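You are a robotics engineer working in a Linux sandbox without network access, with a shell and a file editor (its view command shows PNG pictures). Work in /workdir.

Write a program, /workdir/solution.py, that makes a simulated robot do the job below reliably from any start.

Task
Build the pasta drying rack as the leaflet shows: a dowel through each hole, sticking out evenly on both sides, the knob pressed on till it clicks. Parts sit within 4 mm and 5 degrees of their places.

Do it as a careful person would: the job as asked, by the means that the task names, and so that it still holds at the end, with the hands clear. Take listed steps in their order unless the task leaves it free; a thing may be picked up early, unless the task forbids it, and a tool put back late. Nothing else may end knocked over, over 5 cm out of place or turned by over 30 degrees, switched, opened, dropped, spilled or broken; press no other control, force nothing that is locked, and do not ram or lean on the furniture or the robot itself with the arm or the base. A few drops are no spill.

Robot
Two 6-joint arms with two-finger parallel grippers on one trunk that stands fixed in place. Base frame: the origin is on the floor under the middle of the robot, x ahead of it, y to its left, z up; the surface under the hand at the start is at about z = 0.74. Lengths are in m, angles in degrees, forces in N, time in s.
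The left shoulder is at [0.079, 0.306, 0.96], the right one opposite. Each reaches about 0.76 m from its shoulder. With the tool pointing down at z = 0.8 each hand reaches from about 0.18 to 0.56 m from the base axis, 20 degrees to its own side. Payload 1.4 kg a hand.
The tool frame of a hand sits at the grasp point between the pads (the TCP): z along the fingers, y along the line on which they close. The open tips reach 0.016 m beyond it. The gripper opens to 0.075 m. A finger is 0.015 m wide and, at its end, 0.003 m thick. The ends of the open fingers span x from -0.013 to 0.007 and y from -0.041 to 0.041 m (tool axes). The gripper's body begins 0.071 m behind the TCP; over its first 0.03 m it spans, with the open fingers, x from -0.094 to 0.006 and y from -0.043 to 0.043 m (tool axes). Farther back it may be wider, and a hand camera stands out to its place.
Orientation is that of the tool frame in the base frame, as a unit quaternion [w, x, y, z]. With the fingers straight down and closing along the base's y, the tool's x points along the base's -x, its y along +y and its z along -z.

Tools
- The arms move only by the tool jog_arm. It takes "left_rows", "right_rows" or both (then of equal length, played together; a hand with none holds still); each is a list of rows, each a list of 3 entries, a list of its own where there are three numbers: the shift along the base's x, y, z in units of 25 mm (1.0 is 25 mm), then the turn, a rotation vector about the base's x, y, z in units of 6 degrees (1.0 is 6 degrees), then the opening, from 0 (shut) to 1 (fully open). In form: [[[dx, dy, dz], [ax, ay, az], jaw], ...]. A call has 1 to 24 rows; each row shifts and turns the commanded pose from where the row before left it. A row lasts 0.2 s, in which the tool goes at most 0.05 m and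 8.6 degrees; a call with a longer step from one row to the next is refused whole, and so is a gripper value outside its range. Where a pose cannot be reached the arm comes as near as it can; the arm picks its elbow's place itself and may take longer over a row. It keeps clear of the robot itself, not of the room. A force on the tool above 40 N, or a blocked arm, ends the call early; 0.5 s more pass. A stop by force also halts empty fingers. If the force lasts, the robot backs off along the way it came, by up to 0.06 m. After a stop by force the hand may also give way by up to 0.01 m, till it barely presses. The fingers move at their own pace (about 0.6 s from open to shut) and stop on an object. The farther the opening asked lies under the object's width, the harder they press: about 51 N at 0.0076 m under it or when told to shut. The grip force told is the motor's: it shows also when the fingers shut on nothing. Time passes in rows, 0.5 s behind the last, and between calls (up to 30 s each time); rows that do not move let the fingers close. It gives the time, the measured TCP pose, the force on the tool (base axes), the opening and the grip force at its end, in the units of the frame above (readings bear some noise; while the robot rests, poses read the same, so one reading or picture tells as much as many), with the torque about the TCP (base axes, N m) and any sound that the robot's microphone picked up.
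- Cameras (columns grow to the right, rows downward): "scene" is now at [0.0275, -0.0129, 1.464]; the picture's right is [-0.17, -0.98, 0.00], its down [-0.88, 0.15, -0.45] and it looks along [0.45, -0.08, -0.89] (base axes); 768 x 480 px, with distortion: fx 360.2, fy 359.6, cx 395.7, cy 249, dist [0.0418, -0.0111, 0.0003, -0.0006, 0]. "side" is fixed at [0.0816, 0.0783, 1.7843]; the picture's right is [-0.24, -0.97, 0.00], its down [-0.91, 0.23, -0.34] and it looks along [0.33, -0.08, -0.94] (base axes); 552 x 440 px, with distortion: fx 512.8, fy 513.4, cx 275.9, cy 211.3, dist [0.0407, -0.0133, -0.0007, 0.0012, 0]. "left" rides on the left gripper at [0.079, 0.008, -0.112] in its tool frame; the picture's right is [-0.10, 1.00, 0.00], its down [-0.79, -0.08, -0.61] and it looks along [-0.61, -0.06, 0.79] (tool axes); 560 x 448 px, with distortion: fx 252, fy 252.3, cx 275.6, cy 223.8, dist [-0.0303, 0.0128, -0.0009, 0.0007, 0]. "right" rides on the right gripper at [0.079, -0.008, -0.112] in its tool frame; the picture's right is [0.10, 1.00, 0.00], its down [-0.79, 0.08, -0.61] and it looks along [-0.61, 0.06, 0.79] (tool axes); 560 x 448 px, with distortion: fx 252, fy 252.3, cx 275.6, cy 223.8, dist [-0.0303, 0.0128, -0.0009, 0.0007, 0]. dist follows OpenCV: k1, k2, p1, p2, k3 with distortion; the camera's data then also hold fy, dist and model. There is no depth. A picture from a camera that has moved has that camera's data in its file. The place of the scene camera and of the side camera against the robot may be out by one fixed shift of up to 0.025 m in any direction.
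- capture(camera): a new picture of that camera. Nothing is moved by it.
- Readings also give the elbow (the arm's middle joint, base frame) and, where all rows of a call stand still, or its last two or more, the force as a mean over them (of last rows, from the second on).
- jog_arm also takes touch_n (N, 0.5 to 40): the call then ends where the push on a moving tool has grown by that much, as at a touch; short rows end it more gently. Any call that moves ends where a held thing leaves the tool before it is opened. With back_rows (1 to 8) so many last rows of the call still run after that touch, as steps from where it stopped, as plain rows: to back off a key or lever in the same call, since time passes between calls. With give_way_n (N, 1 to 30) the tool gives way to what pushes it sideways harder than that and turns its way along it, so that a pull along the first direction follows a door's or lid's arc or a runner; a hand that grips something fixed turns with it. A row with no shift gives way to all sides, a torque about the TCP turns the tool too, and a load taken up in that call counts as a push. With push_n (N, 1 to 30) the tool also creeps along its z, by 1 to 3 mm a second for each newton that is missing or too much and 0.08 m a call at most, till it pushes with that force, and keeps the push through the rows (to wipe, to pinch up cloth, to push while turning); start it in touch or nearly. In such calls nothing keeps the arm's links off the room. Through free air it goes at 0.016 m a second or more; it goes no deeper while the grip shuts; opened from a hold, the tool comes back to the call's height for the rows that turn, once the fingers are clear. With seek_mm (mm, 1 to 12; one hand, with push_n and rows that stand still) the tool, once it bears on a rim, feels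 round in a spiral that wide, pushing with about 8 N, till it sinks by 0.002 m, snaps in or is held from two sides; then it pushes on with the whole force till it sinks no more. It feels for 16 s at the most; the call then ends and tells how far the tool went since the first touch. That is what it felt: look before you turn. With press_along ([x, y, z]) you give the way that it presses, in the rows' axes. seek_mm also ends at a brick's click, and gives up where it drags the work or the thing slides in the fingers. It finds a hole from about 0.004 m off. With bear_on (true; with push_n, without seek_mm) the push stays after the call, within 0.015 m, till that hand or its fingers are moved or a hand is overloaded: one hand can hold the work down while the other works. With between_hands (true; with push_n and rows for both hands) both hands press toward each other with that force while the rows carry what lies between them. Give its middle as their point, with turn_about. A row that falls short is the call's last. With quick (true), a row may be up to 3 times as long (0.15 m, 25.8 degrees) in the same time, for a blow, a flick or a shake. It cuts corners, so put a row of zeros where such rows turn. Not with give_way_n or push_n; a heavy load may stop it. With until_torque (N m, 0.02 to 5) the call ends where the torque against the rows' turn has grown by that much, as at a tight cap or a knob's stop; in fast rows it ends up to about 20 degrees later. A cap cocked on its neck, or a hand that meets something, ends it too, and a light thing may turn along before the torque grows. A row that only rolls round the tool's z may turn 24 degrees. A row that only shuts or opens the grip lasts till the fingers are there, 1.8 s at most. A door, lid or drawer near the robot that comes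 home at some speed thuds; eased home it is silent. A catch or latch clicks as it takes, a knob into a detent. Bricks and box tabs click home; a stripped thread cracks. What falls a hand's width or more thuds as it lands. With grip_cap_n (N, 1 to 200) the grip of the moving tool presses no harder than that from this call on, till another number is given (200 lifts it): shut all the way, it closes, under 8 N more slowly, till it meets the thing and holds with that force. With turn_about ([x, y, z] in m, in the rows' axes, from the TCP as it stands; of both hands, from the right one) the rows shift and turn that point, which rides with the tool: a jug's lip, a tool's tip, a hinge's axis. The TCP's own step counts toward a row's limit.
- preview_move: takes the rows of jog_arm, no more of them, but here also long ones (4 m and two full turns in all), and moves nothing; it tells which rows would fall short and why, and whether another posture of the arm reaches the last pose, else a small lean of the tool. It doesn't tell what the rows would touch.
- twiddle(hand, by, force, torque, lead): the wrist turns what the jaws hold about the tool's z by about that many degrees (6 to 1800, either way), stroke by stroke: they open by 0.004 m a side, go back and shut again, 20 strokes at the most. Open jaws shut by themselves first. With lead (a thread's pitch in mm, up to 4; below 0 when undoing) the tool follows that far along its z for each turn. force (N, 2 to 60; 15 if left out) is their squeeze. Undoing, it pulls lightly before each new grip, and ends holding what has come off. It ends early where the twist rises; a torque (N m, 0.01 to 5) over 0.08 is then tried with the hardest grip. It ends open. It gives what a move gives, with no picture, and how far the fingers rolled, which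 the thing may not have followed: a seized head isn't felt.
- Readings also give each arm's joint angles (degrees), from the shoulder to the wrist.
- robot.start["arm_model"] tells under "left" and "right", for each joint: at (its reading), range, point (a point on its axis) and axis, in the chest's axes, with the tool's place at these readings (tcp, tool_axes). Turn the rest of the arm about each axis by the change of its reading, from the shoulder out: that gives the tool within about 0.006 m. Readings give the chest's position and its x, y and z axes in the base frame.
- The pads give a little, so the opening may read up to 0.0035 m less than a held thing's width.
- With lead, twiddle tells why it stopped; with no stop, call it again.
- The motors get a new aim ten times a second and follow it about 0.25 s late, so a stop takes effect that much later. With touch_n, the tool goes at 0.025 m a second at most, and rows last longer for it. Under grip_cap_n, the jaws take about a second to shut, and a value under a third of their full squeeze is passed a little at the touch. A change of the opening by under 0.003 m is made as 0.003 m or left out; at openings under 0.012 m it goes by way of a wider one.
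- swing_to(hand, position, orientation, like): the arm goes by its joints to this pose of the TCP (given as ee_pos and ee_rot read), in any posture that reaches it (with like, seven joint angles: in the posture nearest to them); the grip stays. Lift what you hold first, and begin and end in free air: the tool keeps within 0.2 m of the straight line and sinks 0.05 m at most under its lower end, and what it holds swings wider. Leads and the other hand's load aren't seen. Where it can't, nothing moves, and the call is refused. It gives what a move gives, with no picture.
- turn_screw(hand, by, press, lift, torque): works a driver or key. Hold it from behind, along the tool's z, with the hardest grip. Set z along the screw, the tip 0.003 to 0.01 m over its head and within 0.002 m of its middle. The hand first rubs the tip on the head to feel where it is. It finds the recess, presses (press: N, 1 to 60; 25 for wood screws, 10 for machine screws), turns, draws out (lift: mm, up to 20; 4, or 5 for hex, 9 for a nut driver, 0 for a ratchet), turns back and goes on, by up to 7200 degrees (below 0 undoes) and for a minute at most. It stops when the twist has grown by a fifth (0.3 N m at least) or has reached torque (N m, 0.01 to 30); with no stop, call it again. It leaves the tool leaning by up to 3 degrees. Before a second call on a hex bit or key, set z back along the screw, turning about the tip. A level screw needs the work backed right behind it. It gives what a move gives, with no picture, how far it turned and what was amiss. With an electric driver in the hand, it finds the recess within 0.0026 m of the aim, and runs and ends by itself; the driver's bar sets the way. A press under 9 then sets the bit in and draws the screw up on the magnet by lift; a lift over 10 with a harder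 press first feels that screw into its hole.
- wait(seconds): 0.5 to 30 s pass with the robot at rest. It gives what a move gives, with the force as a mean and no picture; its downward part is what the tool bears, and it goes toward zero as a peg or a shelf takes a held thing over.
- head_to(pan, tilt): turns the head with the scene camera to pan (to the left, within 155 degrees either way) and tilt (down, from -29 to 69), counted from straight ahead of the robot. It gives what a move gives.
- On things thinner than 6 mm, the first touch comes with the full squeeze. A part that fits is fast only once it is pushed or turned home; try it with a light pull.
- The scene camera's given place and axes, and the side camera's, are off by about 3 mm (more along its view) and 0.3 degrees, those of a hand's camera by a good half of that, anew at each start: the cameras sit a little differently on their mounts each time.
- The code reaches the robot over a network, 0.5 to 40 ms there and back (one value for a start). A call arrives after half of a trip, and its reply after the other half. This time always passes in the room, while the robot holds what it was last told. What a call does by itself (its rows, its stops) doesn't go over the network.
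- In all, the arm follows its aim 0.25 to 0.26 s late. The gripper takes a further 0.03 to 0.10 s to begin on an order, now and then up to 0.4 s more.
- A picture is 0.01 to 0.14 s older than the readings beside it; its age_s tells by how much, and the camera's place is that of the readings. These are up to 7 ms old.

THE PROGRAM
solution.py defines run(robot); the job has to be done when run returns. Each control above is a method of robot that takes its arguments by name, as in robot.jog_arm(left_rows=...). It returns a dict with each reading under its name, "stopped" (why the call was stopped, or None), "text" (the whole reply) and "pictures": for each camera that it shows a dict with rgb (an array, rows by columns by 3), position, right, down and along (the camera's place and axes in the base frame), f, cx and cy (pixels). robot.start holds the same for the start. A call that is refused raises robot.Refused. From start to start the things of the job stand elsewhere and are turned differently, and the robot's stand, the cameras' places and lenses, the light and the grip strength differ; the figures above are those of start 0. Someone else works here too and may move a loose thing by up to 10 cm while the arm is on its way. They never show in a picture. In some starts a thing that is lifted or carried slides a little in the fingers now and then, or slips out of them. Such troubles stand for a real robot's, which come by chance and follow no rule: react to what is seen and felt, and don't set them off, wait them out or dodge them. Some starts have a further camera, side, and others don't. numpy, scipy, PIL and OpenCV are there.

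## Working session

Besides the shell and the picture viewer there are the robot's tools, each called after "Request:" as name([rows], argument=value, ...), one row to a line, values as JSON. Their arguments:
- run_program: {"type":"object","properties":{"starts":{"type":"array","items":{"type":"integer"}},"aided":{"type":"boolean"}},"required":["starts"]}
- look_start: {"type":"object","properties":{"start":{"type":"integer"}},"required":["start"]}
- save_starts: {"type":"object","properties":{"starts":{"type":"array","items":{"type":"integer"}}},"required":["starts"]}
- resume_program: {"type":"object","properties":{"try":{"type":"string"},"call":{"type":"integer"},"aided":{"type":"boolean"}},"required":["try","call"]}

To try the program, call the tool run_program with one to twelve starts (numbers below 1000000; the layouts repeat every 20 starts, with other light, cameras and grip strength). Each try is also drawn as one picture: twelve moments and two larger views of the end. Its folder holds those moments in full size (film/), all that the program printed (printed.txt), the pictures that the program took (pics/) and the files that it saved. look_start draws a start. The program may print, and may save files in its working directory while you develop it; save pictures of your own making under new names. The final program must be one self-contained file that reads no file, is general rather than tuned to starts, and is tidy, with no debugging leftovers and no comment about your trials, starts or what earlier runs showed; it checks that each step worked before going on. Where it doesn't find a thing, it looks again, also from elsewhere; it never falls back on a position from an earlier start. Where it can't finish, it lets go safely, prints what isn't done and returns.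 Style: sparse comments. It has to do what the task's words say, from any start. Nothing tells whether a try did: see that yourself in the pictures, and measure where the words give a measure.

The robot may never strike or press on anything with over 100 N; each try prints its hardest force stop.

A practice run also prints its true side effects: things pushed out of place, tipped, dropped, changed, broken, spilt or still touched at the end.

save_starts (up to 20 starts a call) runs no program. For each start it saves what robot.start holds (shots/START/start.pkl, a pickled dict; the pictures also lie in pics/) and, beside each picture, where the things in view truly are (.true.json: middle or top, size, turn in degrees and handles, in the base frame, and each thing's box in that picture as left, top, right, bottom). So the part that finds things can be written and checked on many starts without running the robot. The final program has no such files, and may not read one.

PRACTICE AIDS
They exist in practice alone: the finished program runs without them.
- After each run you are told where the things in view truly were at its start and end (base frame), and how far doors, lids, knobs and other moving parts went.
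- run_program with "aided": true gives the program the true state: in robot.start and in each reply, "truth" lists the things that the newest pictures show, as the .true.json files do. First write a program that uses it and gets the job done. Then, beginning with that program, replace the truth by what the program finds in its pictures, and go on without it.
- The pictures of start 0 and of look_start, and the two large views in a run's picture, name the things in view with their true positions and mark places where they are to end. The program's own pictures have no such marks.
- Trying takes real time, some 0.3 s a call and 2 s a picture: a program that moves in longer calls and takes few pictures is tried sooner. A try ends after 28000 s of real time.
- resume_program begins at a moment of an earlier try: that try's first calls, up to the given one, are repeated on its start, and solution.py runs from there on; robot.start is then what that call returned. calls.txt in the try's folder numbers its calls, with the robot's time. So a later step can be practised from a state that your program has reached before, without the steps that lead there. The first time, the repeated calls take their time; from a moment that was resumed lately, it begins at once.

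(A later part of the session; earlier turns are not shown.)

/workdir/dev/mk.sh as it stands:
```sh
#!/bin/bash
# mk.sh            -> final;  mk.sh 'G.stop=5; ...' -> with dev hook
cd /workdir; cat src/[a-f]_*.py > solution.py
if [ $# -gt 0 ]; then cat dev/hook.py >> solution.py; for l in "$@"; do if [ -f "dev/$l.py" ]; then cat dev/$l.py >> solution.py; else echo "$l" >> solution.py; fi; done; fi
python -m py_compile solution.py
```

```bash
cd /workdir; cat src/c_find.py; sed -n 1,215p src/b_vision.py
```

```text
# ---------------------------------------------------------------- finding parts on the table

CELL = 0.002
GRID = np.stack(np.meshgrid(np.arange(380) * CELL + 0.1, np.arange(600) * CELL - 0.6, indexing='ij'), -1)
LYING = np.array([[0, 0, 1], [0, -1, 0], [1, 0, 0.0]])
NEARBY = 0.035 * np.array([[x, y, 0] for x in range(-3, 4) for y in range(-3, 4) if x * x + y * y < 11])
LEAFLET_TOP, LEAFLET_LEAN = 1.005, 29


def plane(z):
    return np.dstack([GRID, np.full(GRID.shape[:2], z)])


def white_balance(pic):
    """The gains that give the table top its usual colour."""
    view = View(pic, Body(camera_pose(pic)), None)
    uv = view.project(plane(TABLE)[50:250:3, 100:500:3])
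    rgb = view.sample(view.rgb, uv)[view.within(uv)]
    rgb = rgb[(rgb.max(1) > 110) & (rgb.max(1) < 250) & (rgb.max(1) < 1.33 * rgb.min(1))]
    if len(rgb) < 200:
        return 1.0
    gain = np.array([205, 201, 184]) / np.median(rgb, 0)
    return gain * np.clip(gain[1], 0.9, 1.15) / gain[1]


def top_view(view, z, bodies=()):
    """The colour classes as seen from above at this height, and where neither arms nor the bodies hide them."""
    P, eye = plane(z), view.eye.place
    uv, coarse = view.project(P), P[::2, ::2].reshape(-1, 3)
    free = view.sees(coarse)
    for body in bodies:
        back = inv(body.world)
        free &= ~body.shape.hides(apply(back, eye), apply(back, coarse), 0.003)
    free = np.kron(free.reshape(P[::2, ::2].shape[:2]), np.ones((2, 2), bool))
    known = free & view.within(uv) & ((P - eye) @ view.eye.world[:3, 2] > 0.05)
    return view.sample(view.kinds, uv), known.astype(np.float32)


def outside(P, half, yaw):
    d = abs(P @ turn(Z, yaw)[:2, :2]) - half
    return norm(np.maximum(d, 0), axis=-1) + np.minimum(d.max(-1), 0)


def matches(inner, outer, known, half, border, yaws, count):
    """The best places (score, xy, yaw) for a rectangle of one class with a border of another on both sides."""
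    def share(image, kernel, caution):
        kernel = (kernel / kernel.sum()).astype(np.float32)
        part, seen = (cv2.filter2D(m, -1, kernel, borderType=cv2.BORDER_CONSTANT) for m in (image * known, known))
        return part / (seen + caution * (1 - seen))

    n = int((norm(half) + border[1]) / CELL) + 1
    P = np.stack(np.meshgrid(*[np.arange(-n, n + 1) * CELL] * 2, indexing='ij'), -1)
    best, angle = np.zeros(known.shape, np.float32), np.zeros(known.shape)
    for yaw in yaws:
        d = outside(P, half, yaw)
        side = (d > border[0]) & (d < border[1]) & (P @ turn(Z, yaw)[:2, 1] > 0)
        score = share(inner, ramp(-d, -CELL / 2, CELL / 2), 0.5) * share(outer, side, 0.1) * share(outer, side[::-1, ::-1], 0.1)
        angle[score > best], best = yaw, np.maximum(score, best)
    found = []
    for _ in range(count):
        k = np.unravel_index(best.argmax(), best.shape)
        found.append((float(best[k]), GRID[k], angle[k]))
        best[outside(GRID - GRID[k], np.multiply(half, 1.6), angle[k]) < 0.006] = 0
    return found


def guesses(view, shape, count, bodies):
    """Likely loose parts of this shape besides the known bodies; each guess lists the ways in which it may lie."""
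    z, colour, half, border, step, least = {FOOT: (0.762, WOOD, FOOT_HALF, (0.014, 0.028), 5, 0.52),
                                            POST: (0.758, WOOD, (0.136, POST_HALF), (0.008, 0.022), 2.5, 0.4),
                                            DOWEL: (0.757, PALE, (DOWEL_HALF, 0.004), (0.004, 0.012), 1.5, 0.4),
                                            KNOB: (0.756, RED, (0.011, 0.011), (0.01, 0.02), 180, 0.5)}[shape]
    kinds, known = top_view(view, z, bodies)
    inner, known = kinds[..., colour] * (1 - kinds[..., LIGHT]), known * (1 - kinds[..., DARK])
    outer = np.maximum(kinds[..., LIGHT], kinds[..., WOOD if shape is DOWEL else LIGHT])
    for score, xy, yaw in matches(inner, outer, known, half, border, np.arange(0, 180, step), count):
        T = pose(turn(Z, yaw), [*xy, {FOOT: TABLE, POST: TABLE + POST_HALF}.get(shape, z)])
        if score < least:
            return
        if shape is POST:
            yield [T @ spin(Z, end) @ pose(LYING) @ spin(Z, roll) @ shift(-s * Z)
                   for end in (0, 180) for roll in (0, 90) for s in (0.128, 0.144)]
        else:
            yield T @ shift(np.outer([0, -0.016, 0.016], X)) if shape is DOWEL else [T]


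def find_leaflet(view):
    """The pose of the leaflet's foot line, from its upper edge."""
    kinds, known = top_view(view, LEAFLET_TOP)
    known *= (abs(GRID[..., 1]) < 0.45) & (GRID[..., 0] > 0.5)
    paper = kinds[..., LIGHT] * view.sample(ramp(view.rgb.max(2), 125, 150), view.project(plane(LEAFLET_TOP)))
    score, xy, yaw = matches(paper, 1 - paper, known, (0.05, 0.21), (0.0, 0.02), np.arange(-6, 6.1), 1)[0]
    run = (LEAFLET_TOP - TABLE) * np.tan(rad(LEAFLET_LEAN))
    return score, pose(turn(Z, yaw), [*xy, TABLE]) @ shift((0.045 - run) * X)


# ---------------------------------------------------------------- parts and their edges

TABLE = 0.74
FOOT_HALF, FOOT_HEIGHT, MORTISE_HALF = (0.085, 0.065), 0.03, (0.0145, 0.0095)
POST_HALF, TENON, TENON_HALF, POST_TOP, PIN = 0.014, 0.022, 0.009, 0.272, 0.010
HOLES, HOLE_RADIUS = 0.084 + 0.024 * np.arange(8), 0.0054
DOWEL_HALF, DOWEL_RADIUS, KNOB_RADIUS = 0.14, 0.005, 0.016
KNOB_PROFILE = np.array([[8.9, 13.2, 14.9, 15.7, 14.6, 10.2, 4], [-16, -7, -3, 2, 8, 14, 17]]) / 1000  # radii, heights
WOOD, PALE, RED, DARK, LIGHT = range(5)


def edge_rows(P, T, N1, N2, colour, depth, weight):
    """One row per sample: point, tangent, the normals of both faces, colour, breadth of the faces, weight."""
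    n = len(P)
    return np.hstack([np.broadcast_to(v, (n, 3)) for v in (P, T, N1, N2)] + [np.tile([colour, depth, weight], (n, 1))])


def line(a, b, N1, N2, colour, depth, step, weight=1.0):
    a, b = np.asarray(a, float), np.asarray(b, float)
    n = max(3, int(norm(b - a) / step))
    s = np.linspace(0.002, norm(b - a) - 0.002, n)[:, None]
    return edge_rows(a + unit(b - a) * s, unit(b - a), N1, N2, colour, depth, weight)


def ring(centre, normal, radius, colour, depth, inward=False, n=16):
    u = unit(np.cross(normal, X if abs(normal[0]) < 0.8 else Y))
    a = np.arange(n)[:, None] * 2 * np.pi / n
    out = np.cos(a) * u + np.sin(a) * np.cross(normal, u)
    return edge_rows(centre + radius * out, np.cross(normal, out), normal, -out if inward else out, colour, depth, 1.0)


def box_edges(lo, hi, step):
    rows, size = [], hi - lo
    for k in range(3):
        i, j = (k + 1) % 3, (k + 2) % 3
        for si in (-1, 1):
            for sj in (-1, 1):
                a = np.where(si * np.eye(3)[i] + sj * np.eye(3)[j] > 0, hi, lo)
                rows.append(line(a, a + size[k] * np.eye(3)[k], si * np.eye(3)[i], sj * np.eye(3)[j],
                                 WOOD, min(size[i], size[j]), step if size[k] > 0.05 else 0.004))
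    return np.vstack(rows)


class Shape:
    """Fixed edges, boxes (lo, hi), rods (a, b, radius) and knobs (centre, radius); long parts have a spine."""

    def __init__(self, rims=(), cuts=(), boxes=(), rods=(), balls=(), spine=None):
        self.rims, self.cuts, self.boxes, self.rods, self.balls, self.spine = rims, cuts, boxes, rods, balls, spine
        self.swell = 1.0 if rods else 0.5 if balls else 0.2
        self.solids = ([(lo, hi, 0.0) for lo, hi in boxes] + list(rods) + [(c, c, r) for c, r in balls])
        beads = []
        for lo, hi, r in self.solids:
            r, inset = r or 0.7 * min(hi - lo), 0 if r else min(hi - lo) / 2
            grid = [np.linspace(a + inset, b - inset, int((b - a - 2 * inset) / 0.024 + 1.9)) for a, b in zip(lo, hi)]
            beads += [[*p, r] for p in np.stack(np.meshgrid(*grid), -1).reshape(-1, 3)]
        self.beads = np.array(beads)

    def edges(self, eye, focal):
        """The samples that face the eye; columns 6 to 8 then point away from the material."""
        out = []
        for rows, cut in [(r, False) for r in self.rims] + [(r, True) for r in self.cuts]:
            v = eye - rows[:, :3]
            c1, c2 = (unit(v) * rows[:, 6:9]).sum(1), (unit(v) * rows[:, 9:12]).sum(1)
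            rows, scale = rows.copy(), rows[:, 13] * focal / norm(v, axis=1)
            if cut:
                seen = c1 * scale > 2.0
                rows[:, 6:9] = rows[:, 9:12]
            else:
                front, back = np.maximum(c1, c2) * scale, np.minimum(c1, c2) * scale
                seen = (front > 2.0) & ((back < 0.3) | (back > 3.0) & (rows[:, 12] == WOOD))
                rows[:, 14] *= np.where(back > 3.0, 0.6, np.where(np.minimum(abs(c1), abs(c2)) * scale < 3.5, 0.5, 1))
                rows[:, 6:9] += rows[:, 9:12]
            out.append(rows[seen])
        for a, b, radius in self.rods:
            side = unit(np.cross(b - a, eye - a))
            off = np.cross(unit(b - a), np.cross(eye - a, unit(b - a)))
            k = min(radius / norm(off), 0.9)
            for s in (-1, 1):
                n = s * side * np.sqrt(1 - k * k) + k * unit(off)
                out.append(line(a + radius * n, b + radius * n, n, n, PALE, 2 * radius, 0.005))
        for centre, radius in self.balls:
            k = radius / norm(eye - centre)
            rows = ring(centre, unit(eye - centre), radius, RED, radius, n=56)
            n = rows[:, 9:12] * np.sqrt(1 - k * k) + k * rows[:, 6:9]
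            r, z = KNOB_PROFILE[:, np.argmax(np.c_[norm(n[:, :2], axis=1), n[:, 2]] @ KNOB_PROFILE, 1)]
            rows[:, :3], rows[:, 6:9] = np.c_[unit(n[:, :2]) * r[:, None], z], n
            out.append(rows[(z > -radius) & (n[:, 2] < 0.85)])  # the top shines white
        return np.vstack(out)

    def hides(self, eye, P, margin):
        d, hidden = P - eye, np.zeros(len(P), bool)
        for lo, hi in self.boxes:
            t = (np.array([lo - margin, hi + margin])[:, None] - eye) / np.where(abs(d) < 1e-9, 1e-9, d)
            enter, leave = t.min(0).max(1), t.max(0).min(1)
            hidden |= (enter < leave) & (enter < 1) & (leave > 0)
        for a, b, radius in list(self.rods) + [(c, c + 1e-6 * X, r) for c, r in self.balls]:
            e, w = b - a, eye - a
            dd, de = (d * d).sum(1), d @ e
            s = np.clip((dd * (w @ e) - de * (d @ w)) / (dd * (e @ e) - de * de + 1e-18), 0, 1)
            t = np.clip((s * de - d @ w) / dd, 0, 1)
            hidden |= norm(w + t[:, None] * d - s[:, None] * e, axis=1) < radius + margin
        return hidden


def hole_axis(k):
    return Y if k % 2 == 0 else X


def make_shapes():
    lo, hi = np.array([-FOOT_HALF[0], -FOOT_HALF[1], 0]), np.array([*FOOT_HALF, FOOT_HEIGHT])
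    rim = box_edges(lo, hi, 0.008)
    rim[rim[:, 2] < 0.001, 14] = 0.4
    a, b, top = MORTISE_HALF[0] * X, MORTISE_HALF[1] * Y, FOOT_HEIGHT * Z
    cuts = [line(top + s * u - v, top + s * u + v, Z, -s * unit(u), WOOD, 0.018, 0.0025)
            for u, v in ((a, b), (b, a)) for s in (-1, 1)]
    foot = Shape([rim], [np.vstack(cuts)], [(lo, hi)])
    body = np.array([-POST_HALF, -POST_HALF, TENON]), np.array([POST_HALF, POST_HALF, POST_TOP])
    tenon = np.array([-TENON_HALF, -POST_HALF, 0]), np.array([TENON_HALF, POST_HALF, TENON])
    rim, low = box_edges(*body, 0.005), box_edges(*tenon, 0.004)
    rim = rim[(rim[:, 2] > TENON + 0.001) | (abs(rim[:, 0]) > POST_HALF - 0.001)]
    cuts = [ring(z * Z + s * POST_HALF * hole_axis(k), s * hole_axis(k), HOLE_RADIUS, WOOD, 0.009, True)
            for k, z in enumerate(HOLES) for s in (-1, 1)]
    post = Shape([rim, low[low[:, 2] < TENON - 0.001]], [np.vstack(cuts)], [body, tenon],
                 spine=(Z, 0, POST_TOP, POST_HALF, WOOD))
    ends = [ring(s * DOWEL_HALF * X, s * X, DOWEL_RADIUS - 0.0003, PALE, 0.03) for s in (-1, 1)]
    dowel = Shape(ends, rods=[(-DOWEL_HALF * X, DOWEL_HALF * X, DOWEL_RADIUS)],
                  spine=(X, -DOWEL_HALF, DOWEL_HALF, DOWEL_RADIUS, PALE))
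    base = ring(-KNOB_RADIUS * Z, -Z, KNOB_PROFILE[0, 0], RED, 0.02, n=28)
    return foot, post, dowel, Shape([base], balls=[(0.0015 * Z, KNOB_RADIUS - 0.0005)])


FOOT, POST, DOWEL, KNOB = make_shapes()


# ---------------------------------------------------------------- fitting poses to pictures

def spread(mm, degrees, R=None):
    """Covariance of a nudge from its deviations along the columns of R."""
    C = np.diag(np.r_[np.ones(3) * mm / 1000, np.ones(3) * rad(degrees)] ** 2 + 1e-12)
    B = np.kron(np.eye(2), np.eye(3) if R is None else R)
    return B @ C @ B.T


def ramp(v, lo, hi):
    return np.clip((v - lo) / (hi - lo), 0, 1)


def camera_pose(pic):
    return frame(pic['right'], pic['down'], pic['along'], pic['position'])


def sight(eye, P, beads):
    """By how much the lines from the eye to the points miss the spheres."""
    eye = eye[..., None, :]
    d, c = P - eye, beads[..., :3] - eye
    along, length = d @ flip(c), (d * d).sum(-1)[..., None]
    t = np.clip(along / length, 0, 1)
    miss = np.sqrt(np.maximum((c * c).sum(-1)[..., None, :] - 2 * t * along + t * t * length, 0))
    return (miss - beads[..., None, :, 3]).min(-1)


class Body:
    """A pose in its parent's frame."""

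    def __init__(self, T, parent=None, shape=None):
        self.T, self.parent, self.shape, self.basis = T, parent, shape, np.eye(6)

    @property
    def world(self):
        return self.T if self.parent is None else self.parent.world @ self.T

    @property
    def place(self):
        return self.world[:3, 3]

    def rides_on(self, other):
        return self.parent is not None and (self.parent is other or self.parent.rides_on(other))

    def step(self, d):
        self.T = nudge(self.T, d)


class Flange(Body):
    """The end of an arm; what is unknown about it are the offsets of the joints' readings."""

    def __init__(self, chain):
        super().__init__(np.eye(4))
        self.chain, self.q, self.offsets = chain, chain.q0, np.zeros(6)

    def step(self, d):
        self.offsets = self.offsets + d
        self.T, self.basis = self.chain.forward(self.q + self.offsets)[0], self.chain.jacobian(self.q + self.offsets)


class View:
    """A picture, its colour classes and the body that stands for its camera."""

    def __init__(self, pic, eye, beads, gain=1.0):
        self.eye, self.beads = eye, beads
        self.f, self.c = np.array([pic['f'], pic.get('fy', pic['f'])]), np.array([pic['cx'], pic['cy']])
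        self.dist = np.array(pic.get('dist', np.zeros(5)), float)
        self.rgb = cv2.GaussianBlur((np.asarray(pic['rgb'])[..., :3] * gain).astype(np.float32), (0, 0), 0.7)
        self.size = np.array(self.rgb.shape[1::-1])
        log = np.log(self.rgb + 4)
        a, b = log[..., 0] - log[..., 1], log[..., 1] - log[..., 2]
        warm, top = a - 0.45 * b, self.rgb.max(2)
        red = ramp(a - 1.2 * b, 0.22, 0.38)
        wood = ramp(warm, 0.07, 0.14) * (1 - ramp(a - 1.2 * b, 0.3, 0.45))
        pale = ramp(b, 0.12, 0.2) * (1 - ramp(warm, 0.07, 0.14)) * ramp(top, 45, 70) * ramp(a, -0.04, -0.01)
        dark = (1 - ramp(top, 95, 120)) * (1 - ramp(a + b, 0.22, 0.32))
        light = ramp(top, 90, 120) * (1 - ramp(abs(a - 0.02) + abs(b - 0.07), 0.11, 0.19))
        self.log, self.kinds = log, np.dstack([wood, pale, red, dark, light]).astype(np.float32)
```

```bash
cd /workdir; dev/mk.sh 'G.verbose=False'; cat dev/lg.sh
```

```text
#!/bin/bash
# lg.sh RUN START [pattern-to-drop]
grep -v "None \['stops so far" /workdir/runs/$1_start$2/log.txt | grep -v "checkpoint\|held width" | cut -c1-${3:-200}
```

Request:
run_program(starts=[29,30,31,32,33,34,35,36], aided=true)

```text
start 29: the program ran to its end; ended at 1406 s after 949 calls; force stops 0; side effects: none; picture: runs/037_start29/film.png
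truly, at the start (base frame, m): rack foot middle [0.558, -0.061, 0.755], turned -127.0 degrees; rack post middle [0.493, 0.107, 0.754], turned -95.0 degrees; long dowel middle [0.498, 0.319, 0.757], turned 6.0 degrees; long dowel middle [0.502, 0.279, 0.757], turned 6.0 degrees; long dowel middle [0.483, -0.214, 0.757], turned -5.0 degrees; long dowel middle [0.48, -0.254, 0.757], turned -5.0 degrees; long dowel middle [0.506, 0.239, 0.757], turned 6.0 degrees; long dowel middle [0.511, 0.201, 0.757], turned 6.0 degrees; long dowel middle [0.476, -0.293, 0.757], turned -5.0 degrees; long dowel middle [0.473, -0.332, 0.757], turned -5.0 degrees; red knob middle [0.361, -0.004, 0.756], turned -156.0 degrees; short peppermint stick middle [0.42, 0.512, 0.769], turned -90.0 degrees; gingerbread man middle [0.395, 0.568, 0.778], turned -90.0 degrees; fir tree cookie middle [0.445, 0.568, 0.779], turned -90.0 degrees; short peppermint stick middle [0.47, 0.512, 0.769], turned -90.0 degrees; cookie rack middle [0.445, 0.55, 0.747], turned -90.0 degrees
truly, at the end (base frame, m): rack foot middle [0.651, -0.132, 0.807], turned 176.0 degrees; rack post middle [0.657, 0.003, 0.78], turned 178.0 degrees; long dowel middle [0.321, 0.141, 0.745], turned -166.0 degrees; long dowel middle [0.437, -0.081, 0.745], turned 29.0 degrees; long dowel middle [0.54, 0.033, 0.752], turned 80.0 degrees; long dowel middle [0.514, 0.171, 0.745], turned 12.0 degrees; long dowel middle [0.326, 0.067, 0.745], turned -146.0 degrees; long dowel middle [0.389, 0.073, 0.745], turned -145.0 degrees; long dowel middle [0.471, -0.336, 0.757], turned -28.0 degrees; long dowel middle [0.452, -0.371, 0.757], turned -29.0 degrees; red knob middle [0.423, -0.057, 0.756], turned -127.0 degrees; gingerbread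 man middle [0.395, 0.568, 0.778], turned -90.0 degrees; short peppermint stick middle [0.42, 0.512, 0.769], turned -90.0 degrees; fir tree cookie middle [0.445, 0.568, 0.779], turned -90.0 degrees; short peppermint stick middle [0.47, 0.512, 0.769], turned -90.0 degrees; cookie rack middle [0.445, 0.55, 0.747], turned -90.0 degrees
Stopped because the post is not where it was. Not done: dowel 1 is uneven; dowel 2 is uneven; dowel 3 is uneven; dowel 4 is uneven; dowel 5 is uneven; dowel 6 is uneven; hole 7 has no dowel; hole 8 has no dowel; the knob is not on.

start 30: the program ran to its end; ended at 1128 s after 863 calls; force stops 0; side effects: none; picture: runs/037_start30/film.png
truly, at the start (base frame, m): rack foot middle [0.456, -0.109, 0.755], turned -94.0 degrees; rack post middle [0.487, 0.031, 0.754], turned -91.0 degrees; long dowel middle [0.424, 0.222, 0.757], turned 12.0 degrees; long dowel middle [0.433, 0.183, 0.757], turned 12.0 degrees; long dowel middle [0.481, -0.302, 0.757], turned -9.0 degrees; long dowel middle [0.475, -0.342, 0.757], turned -9.0 degrees; long dowel middle [0.441, 0.144, 0.757], turned 12.0 degrees; long dowel middle [0.449, 0.106, 0.757], turned 12.0 degrees; long dowel middle [0.469, -0.381, 0.757], turned -9.0 degrees; long dowel middle [0.462, -0.42, 0.757], turned -9.0 degrees; red knob middle [0.581, -0.126, 0.756], turned -94.0 degrees; dowel rest middle [0.437, 0.164, 0.748], turned -78.0 degrees; dowel rest middle [0.472, -0.361, 0.748], turned -99.0 degrees; short peppermint stick middle [0.37, 0.412, 0.769], turned -90.0 degrees; long peppermint stick middle [0.565, 0.296, 0.758], turned -90.0 degrees; short peppermint stick middle [0.42, 0.412, 0.769], turned -90.0 degrees
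truly, at the end (base frame, m): rack foot middle [0.439, -0.121, 0.755], turned -136.0 degrees; rack post middle [0.438, -0.122, 0.889], turned -136.0 degrees; long dowel middle [0.438, -0.121, 0.976], turned 44.0 degrees; long dowel middle [0.437, -0.123, 0.928], turned 44.0 degrees; long dowel middle [0.438, -0.121, 0.856], turned -46.0 degrees; long dowel middle [0.439, -0.123, 0.904], turned -47.0 degrees; long dowel middle [0.437, -0.123, 0.88], turned 44.0 degrees; long dowel middle [0.437, -0.123, 0.832], turned 44.0 degrees; long dowel middle [0.437, -0.121, 0.952], turned -46.0 degrees; long dowel middle [0.438, -0.123, 1.0], turned -46.0 degrees; red knob middle [0.437, -0.122, 1.037], turned -167.0 degrees; gingerbread man middle [0.345, 0.468, 0.778], turned -90.0 degrees; short peppermint stick middle [0.37, 0.412, 0.769], turned -90.0 degrees; fir tree cookie middle [0.395, 0.468, 0.779], turned -90.0 degrees; cookie rack middle [0.395, 0.45, 0.747], turned -90.0 degrees; short peppermint stick middle [0.42, 0.412, 0.769], turned -90.0 degrees

start 31: the program ran to its end; ended at 1272 s after 980 calls; force stops 0; side effects: none; picture: runs/037_start31/film.png
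truly, at the start (base frame, m): rack foot middle [0.305, -0.154, 0.755], turned 22.0 degrees; rack post middle [0.343, -0.019, 0.754], turned -89.0 degrees; long dowel middle [0.377, 0.172, 0.757], turned 2.0 degrees; long dowel middle [0.378, 0.132, 0.757], turned 2.0 degrees; long dowel middle [0.371, -0.354, 0.757], turned -13.0 degrees; long dowel middle [0.363, -0.393, 0.757], turned -13.0 degrees; long dowel middle [0.379, 0.092, 0.757], turned 2.0 degrees; long dowel middle [0.381, 0.053, 0.757], turned 2.0 degrees; long dowel middle [0.354, -0.432, 0.757], turned -13.0 degrees; long dowel middle [0.345, -0.47, 0.757], turned -13.0 degrees; red knob middle [0.446, -0.279, 0.756], turned 130.0 degrees; dowel rest middle [0.358, -0.412, 0.748], turned -103.0 degrees; dowel rest middle [0.379, 0.113, 0.748], turned -88.0 degrees; long peppermint stick middle [0.465, 0.246, 0.758], turned -90.0 degrees; leaflet middle [0.639, -0.145, 0.873], turned -89.0 degrees; short peppermint stick middle [0.27, 0.362, 0.769], turned -90.0 degrees
truly, at the end (base frame, m): rack foot middle [0.346, -0.171, 0.755], turned 45.0 degrees; rack post middle [0.346, -0.171, 0.889], turned -135.0 degrees; long dowel middle [0.345, -0.172, 0.976], turned 45.0 degrees; long dowel middle [0.345, -0.171, 0.928], turned 45.0 degrees; long dowel middle [0.346, -0.17, 0.856], turned -45.0 degrees; long dowel middle [0.346, -0.171, 0.904], turned -45.0 degrees; long dowel middle [0.345, -0.172, 0.88], turned 45.0 degrees; long dowel middle [0.345, -0.172, 0.832], turned 45.0 degrees; long dowel middle [0.346, -0.171, 0.952], turned -45.0 degrees; long dowel middle [0.347, -0.172, 1.0], turned -46.0 degrees; red knob middle [0.346, -0.171, 1.036], turned 100.0 degrees; gingerbread man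 middle [0.245, 0.418, 0.778], turned -90.0 degrees; fir tree cookie middle [0.295, 0.418, 0.779], turned -90.0 degrees; surfboard cookie middle [0.345, 0.418, 0.783], turned -90.0 degrees; short peppermint stick middle [0.27, 0.362, 0.769], turned -90.0 degrees; cookie rack middle [0.295, 0.4, 0.747], turned -90.0 degrees

start 32: the program ran to its end; ended at 680 s after 484 calls; force stops 0; side effects: rack dowel is still touched; picture: runs/037_start32/film.png
truly, at the start (base frame, m): rack foot middle [0.462, 0.044, 0.755], turned 157.0 degrees; rack post middle [0.363, 0.175, 0.754], turned -90.0 degrees; long dowel middle [0.425, 0.377, 0.757], turned 3.0 degrees; long dowel middle [0.427, 0.337, 0.757], turned 3.0 degrees; long dowel middle [0.398, -0.174, 0.757], turned -1.0 degrees; long dowel middle [0.397, -0.214, 0.757], turned -1.0 degrees; long dowel middle [0.43, 0.297, 0.757], turned 3.0 degrees; long dowel middle [0.432, 0.258, 0.757], turned 3.0 degrees; long dowel middle [0.396, -0.254, 0.757], turned -1.0 degrees; long dowel middle [0.396, -0.293, 0.757], turned -1.0 degrees; red knob middle [0.312, -0.045, 0.756], turned 155.0 degrees; dowel rest middle [0.428, 0.317, 0.748], turned -87.0 degrees; dowel rest middle [0.397, -0.234, 0.748], turned -91.0 degrees; long peppermint stick middle [0.515, 0.446, 0.758], turned -90.0 degrees; leaflet middle [0.694, 0.04, 0.873], turned -90.0 degrees; short peppermint stick middle [0.32, 0.562, 0.769], turned -90.0 degrees
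truly, at the end (base frame, m): rack foot middle [0.414, 0.043, 0.755], turned -127.0 degrees; rack post middle [0.426, 0.048, 0.897], turned -127.0 degrees; long dowel middle [0.431, 0.389, 0.757], turned 24.0 degrees; long dowel middle [0.448, 0.353, 0.757], turned 25.0 degrees; long dowel middle [0.398, -0.174, 0.757], turned -1.0 degrees; long dowel middle [0.397, -0.214, 0.757], turned -1.0 degrees; long dowel middle [0.464, 0.316, 0.757], turned 25.0 degrees; long dowel middle [0.36, -0.03, 0.851], turned -129.0 degrees; long dowel middle [0.396, -0.254, 0.757], turned -1.0 degrees; long dowel middle [0.396, -0.293, 0.757], turned -1.0 degrees; red knob middle [0.312, -0.045, 0.756], turned 155.0 degrees; dowel rest middle [0.397, -0.234, 0.748], turned -91.0 degrees; short peppermint stick middle [0.32, 0.562, 0.769], turned -90.0 degrees; gingerbread man middle [0.295, 0.618, 0.778], turned -90.0 degrees; short peppermint stick middle [0.37, 0.562, 0.769], turned -90.0 degrees; fir tree cookie middle [0.345, 0.618, 0.779], turned -90.0 degrees
Stopped because the post is not where it was. Not done: hole 1 has no dowel; hole 2 has no dowel; hole 3 has no dowel; hole 4 has no dowel; hole 5 has no dowel; hole 6 has no dowel; hole 7 has no dowel; hole 8 has no dowel; the knob is not on; the right hand found no safe place to let go.

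start 33: the program ran to its end; ended at 1298 s after 964 calls; force stops 0; side effects: none; picture: runs/037_start33/film.png
truly, at the start (base frame, m): rack foot middle [0.456, -0.011, 0.755], turned -90.0 degrees; rack post middle [0.38, 0.123, 0.754], turned -94.0 degrees; long dowel middle [0.392, 0.325, 0.757], turned 0.0 degrees; long dowel middle [0.392, 0.285, 0.757], turned 0.0 degrees; long dowel middle [0.452, -0.205, 0.757], turned 6.0 degrees; long dowel middle [0.457, -0.244, 0.757], turned 6.0 degrees; long dowel middle [0.393, 0.245, 0.757], turned 0.0 degrees; long dowel middle [0.393, 0.206, 0.757], turned 0.0 degrees; long dowel middle [0.461, -0.284, 0.757], turned 6.0 degrees; long dowel middle [0.465, -0.323, 0.757], turned 6.0 degrees; red knob middle [0.355, -0.06, 0.756], turned 93.0 degrees; dowel rest middle [0.392, 0.266, 0.748], turned -90.0 degrees; dowel rest middle [0.459, -0.264, 0.748], turned -84.0 degrees; leaflet middle [0.681, 0.053, 0.873], turned -91.0 degrees; long peppermint stick middle [0.515, 0.396, 0.758], turned -90.0 degrees; short peppermint stick middle [0.32, 0.512, 0.769], turned -90.0 degrees
truly, at the end (base frame, m): rack foot middle [0.491, -0.034, 0.755], turned -136.0 degrees; rack post middle [0.491, -0.034, 0.889], turned -136.0 degrees; long dowel middle [0.492, -0.034, 0.975], turned -136.0 degrees; long dowel middle [0.491, -0.035, 0.927], turned -137.0 degrees; long dowel middle [0.49, -0.034, 0.855], turned 134.0 degrees; long dowel middle [0.491, -0.034, 0.903], turned 134.0 degrees; long dowel middle [0.49, -0.035, 0.879], turned -135.0 degrees; long dowel middle [0.491, -0.034, 0.831], turned -136.0 degrees; long dowel middle [0.491, -0.034, 0.951], turned -46.0 degrees;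 long dowel middle [0.489, -0.033, 0.999], turned -46.0 degrees; red knob middle [0.491, -0.034, 1.036], turned 107.0 degrees; short peppermint stick middle [0.32, 0.512, 0.769], turned -90.0 degrees; gingerbread man middle [0.295, 0.568, 0.778], turned -90.0 degrees; fir tree cookie middle [0.345, 0.568, 0.779], turned -90.0 degrees; short peppermint stick middle [0.37, 0.512, 0.769], turned -90.0 degrees; cookie rack middle [0.345, 0.55, 0.747], turned -90.0 degrees

start 34: the program ran to its end; ended at 1171 s after 897 calls; force stops 0; side effects: none; picture: runs/037_start34/film.png
truly, at the start (base frame, m): rack foot middle [0.375, -0.06, 0.755], turned 166.0 degrees; rack post middle [0.293, 0.068, 0.754], turned -90.0 degrees; long dowel middle [0.34, 0.275, 0.757], turned 0.0 degrees; long dowel middle [0.34, 0.235, 0.757], turned 0.0 degrees; long dowel middle [0.334, -0.263, 0.757], turned -9.0 degrees; long dowel middle [0.328, -0.302, 0.757], turned -9.0 degrees; long dowel middle [0.34, 0.195, 0.757], turned 0.0 degrees; long dowel middle [0.34, 0.156, 0.757], turned 0.0 degrees; long dowel middle [0.322, -0.342, 0.757], turned -9.0 degrees; long dowel middle [0.316, -0.38, 0.757], turned -9.0 degrees; red knob middle [0.233, 0.0, 0.756], turned -2.0 degrees; dowel rest middle [0.325, -0.321, 0.748], turned -99.0 degrees; dowel rest middle [0.34, 0.216, 0.748], turned -90.0 degrees; leaflet middle [0.594, -0.06, 0.873], turned -90.0 degrees; long peppermint stick middle [0.415, 0.346, 0.758], turned -90.0 degrees; gingerbread roof middle [0.415, 0.431, 0.755], turned -90.0 degrees
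truly, at the end (base frame, m): rack foot middle [0.302, -0.081, 0.755], turned -134.0 degrees; rack post middle [0.302, -0.081, 0.889], turned -134.0 degrees; long dowel middle [0.301, -0.082, 0.976], turned 46.0 degrees; long dowel middle [0.302, -0.081, 0.928], turned 47.0 degrees; long dowel middle [0.303, -0.081, 0.856], turned -44.0 degrees; long dowel middle [0.302, -0.081, 0.904], turned -44.0 degrees; long dowel middle [0.302, -0.081, 0.88], turned 46.0 degrees; long dowel middle [0.301, -0.081, 0.832], turned 46.0 degrees; long dowel middle [0.302, -0.081, 0.952], turned -44.0 degrees; long dowel middle [0.301, -0.081, 1.0], turned -44.0 degrees; red knob middle [0.302, -0.081, 1.036], turned 28.0 degrees; gingerbread man middle [0.195, 0.518, 0.778], turned -90.0 degrees; fir tree cookie middle [0.245, 0.518, 0.779], turned -90.0 degrees; short peppermint stick middle [0.22, 0.462, 0.769], turned -90.0 degrees; surfboard cookie middle [0.295, 0.518, 0.783], turned -90.0 degrees; short peppermint stick middle [0.27, 0.462, 0.769], turned -90.0 degrees

start 35: the program ran to its end; ended at 976 s after 746 calls; force stops 0; side effects: none; picture: runs/037_start35/film.png
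truly, at the start (base frame, m): rack foot middle [0.399, -0.017, 0.755], turned -85.0 degrees; rack post middle [0.388, 0.113, 0.754], turned -88.0 degrees; long dowel middle [0.365, 0.318, 0.757], turned -1.0 degrees; long dowel middle [0.364, 0.278, 0.757], turned -1.0 degrees; long dowel middle [0.391, -0.213, 0.757], turned 6.0 degrees; long dowel middle [0.395, -0.253, 0.757], turned 6.0 degrees; long dowel middle [0.363, 0.238, 0.757], turned -1.0 degrees; long dowel middle [0.362, 0.199, 0.757], turned -1.0 degrees; long dowel middle [0.399, -0.293, 0.757], turned 6.0 degrees; long dowel middle [0.403, -0.332, 0.757], turned 6.0 degrees; red knob middle [0.533, -0.048, 0.756], turned 91.0 degrees; dowel rest middle [0.363, 0.258, 0.748], turned -91.0 degrees; dowel rest middle [0.397, -0.273, 0.748], turned -84.0 degrees; long peppermint stick middle [0.515, 0.396, 0.758], turned -90.0 degrees; leaflet middle [0.684, -0.04, 0.873], turned -92.0 degrees
truly, at the end (base frame, m): rack foot middle [0.409, -0.037, 0.755], turned -134.0 degrees; rack post middle [0.409, -0.037, 0.889], turned -134.0 degrees; long dowel middle [0.409, -0.038, 0.976], turned 46.0 degrees; long dowel middle [0.409, -0.038, 0.928], turned 45.0 degrees; long dowel middle [0.409, -0.038, 0.856], turned -44.0 degrees; long dowel middle [0.409, -0.037, 0.904], turned -44.0 degrees; long dowel middle [0.41, -0.037, 0.88], turned 46.0 degrees; long dowel middle [0.408, -0.038, 0.832], turned 44.0 degrees; long dowel middle [0.408, -0.036, 0.952], turned -45.0 degrees; long dowel middle [0.407, -0.036, 1.0], turned -45.0 degrees; red knob middle [0.409, -0.037, 1.036], turned 60.0 degrees; gingerbread man middle [0.295, 0.568, 0.778], turned -90.0 degrees; short peppermint stick middle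 [0.32, 0.512, 0.769], turned -90.0 degrees; fir tree cookie middle [0.345, 0.568, 0.779], turned -90.0 degrees; short peppermint stick middle [0.37, 0.512, 0.769], turned -90.0 degrees; cookie rack middle [0.345, 0.55, 0.747], turned -90.0 degrees

start 36: the program ran to its end; ended at 1099 s after 839 calls; force stops 0; side effects: none; picture: runs/037_start36/film.png
truly, at the start (base frame, m): rack foot middle [0.346, -0.127, 0.755], turned -90.0 degrees; rack post middle [0.341, 0.022, 0.754], turned -93.0 degrees; long dowel middle [0.322, 0.222, 0.757], turned 14.0 degrees; long dowel middle [0.331, 0.183, 0.757], turned 14.0 degrees; long dowel middle [0.335, -0.32, 0.757], turned 5.0 degrees; long dowel middle [0.339, -0.36, 0.757], turned 5.0 degrees; long dowel middle [0.34, 0.144, 0.757], turned 14.0 degrees; long dowel middle [0.349, 0.106, 0.757], turned 14.0 degrees; long dowel middle [0.342, -0.4, 0.757], turned 5.0 degrees; long dowel middle [0.345, -0.438, 0.757], turned 5.0 degrees; red knob middle [0.246, -0.215, 0.756], turned 169.0 degrees; dowel rest middle [0.34, -0.379, 0.748], turned -85.0 degrees; dowel rest middle [0.335, 0.164, 0.748], turned -76.0 degrees; long peppermint stick middle [0.465, 0.296, 0.758], turned -90.0 degrees; leaflet middle [0.617, -0.102, 0.873], turned -90.0 degrees; short peppermint stick middle [0.27, 0.412, 0.769], turned -90.0 degrees
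truly, at the end (base frame, m): rack foot middle [0.342, -0.128, 0.755], turned -135.0 degrees; rack post middle [0.341, -0.128, 0.889], turned -135.0 degrees; long dowel middle [0.341, -0.129, 0.976], turned 45.0 degrees; long dowel middle [0.341, -0.129, 0.928], turned 45.0 degrees; long dowel middle [0.342, -0.128, 0.856], turned -45.0 degrees; long dowel middle [0.34, -0.126, 0.904], turned -44.0 degrees; long dowel middle [0.342, -0.127, 0.88], turned 45.0 degrees; long dowel middle [0.342, -0.128, 0.832], turned 45.0 degrees; long dowel middle [0.34, -0.127, 0.952], turned -45.0 degrees; long dowel middle [0.342, -0.127, 1.0], turned -45.0 degrees; red knob middle [0.341, -0.128, 1.036], turned 122.0 degrees; gingerbread man middle [0.245, 0.468, 0.778], turned -90.0 degrees; fir tree cookie middle [0.295, 0.468, 0.779], turned -90.0 degrees; short peppermint stick middle [0.27, 0.412, 0.769], turned -90.0 degrees; surfboard cookie middle [0.345, 0.468, 0.783], turned -90.0 degrees; short peppermint stick middle [0.32, 0.412, 0.769], turned -90.0 degrees
```

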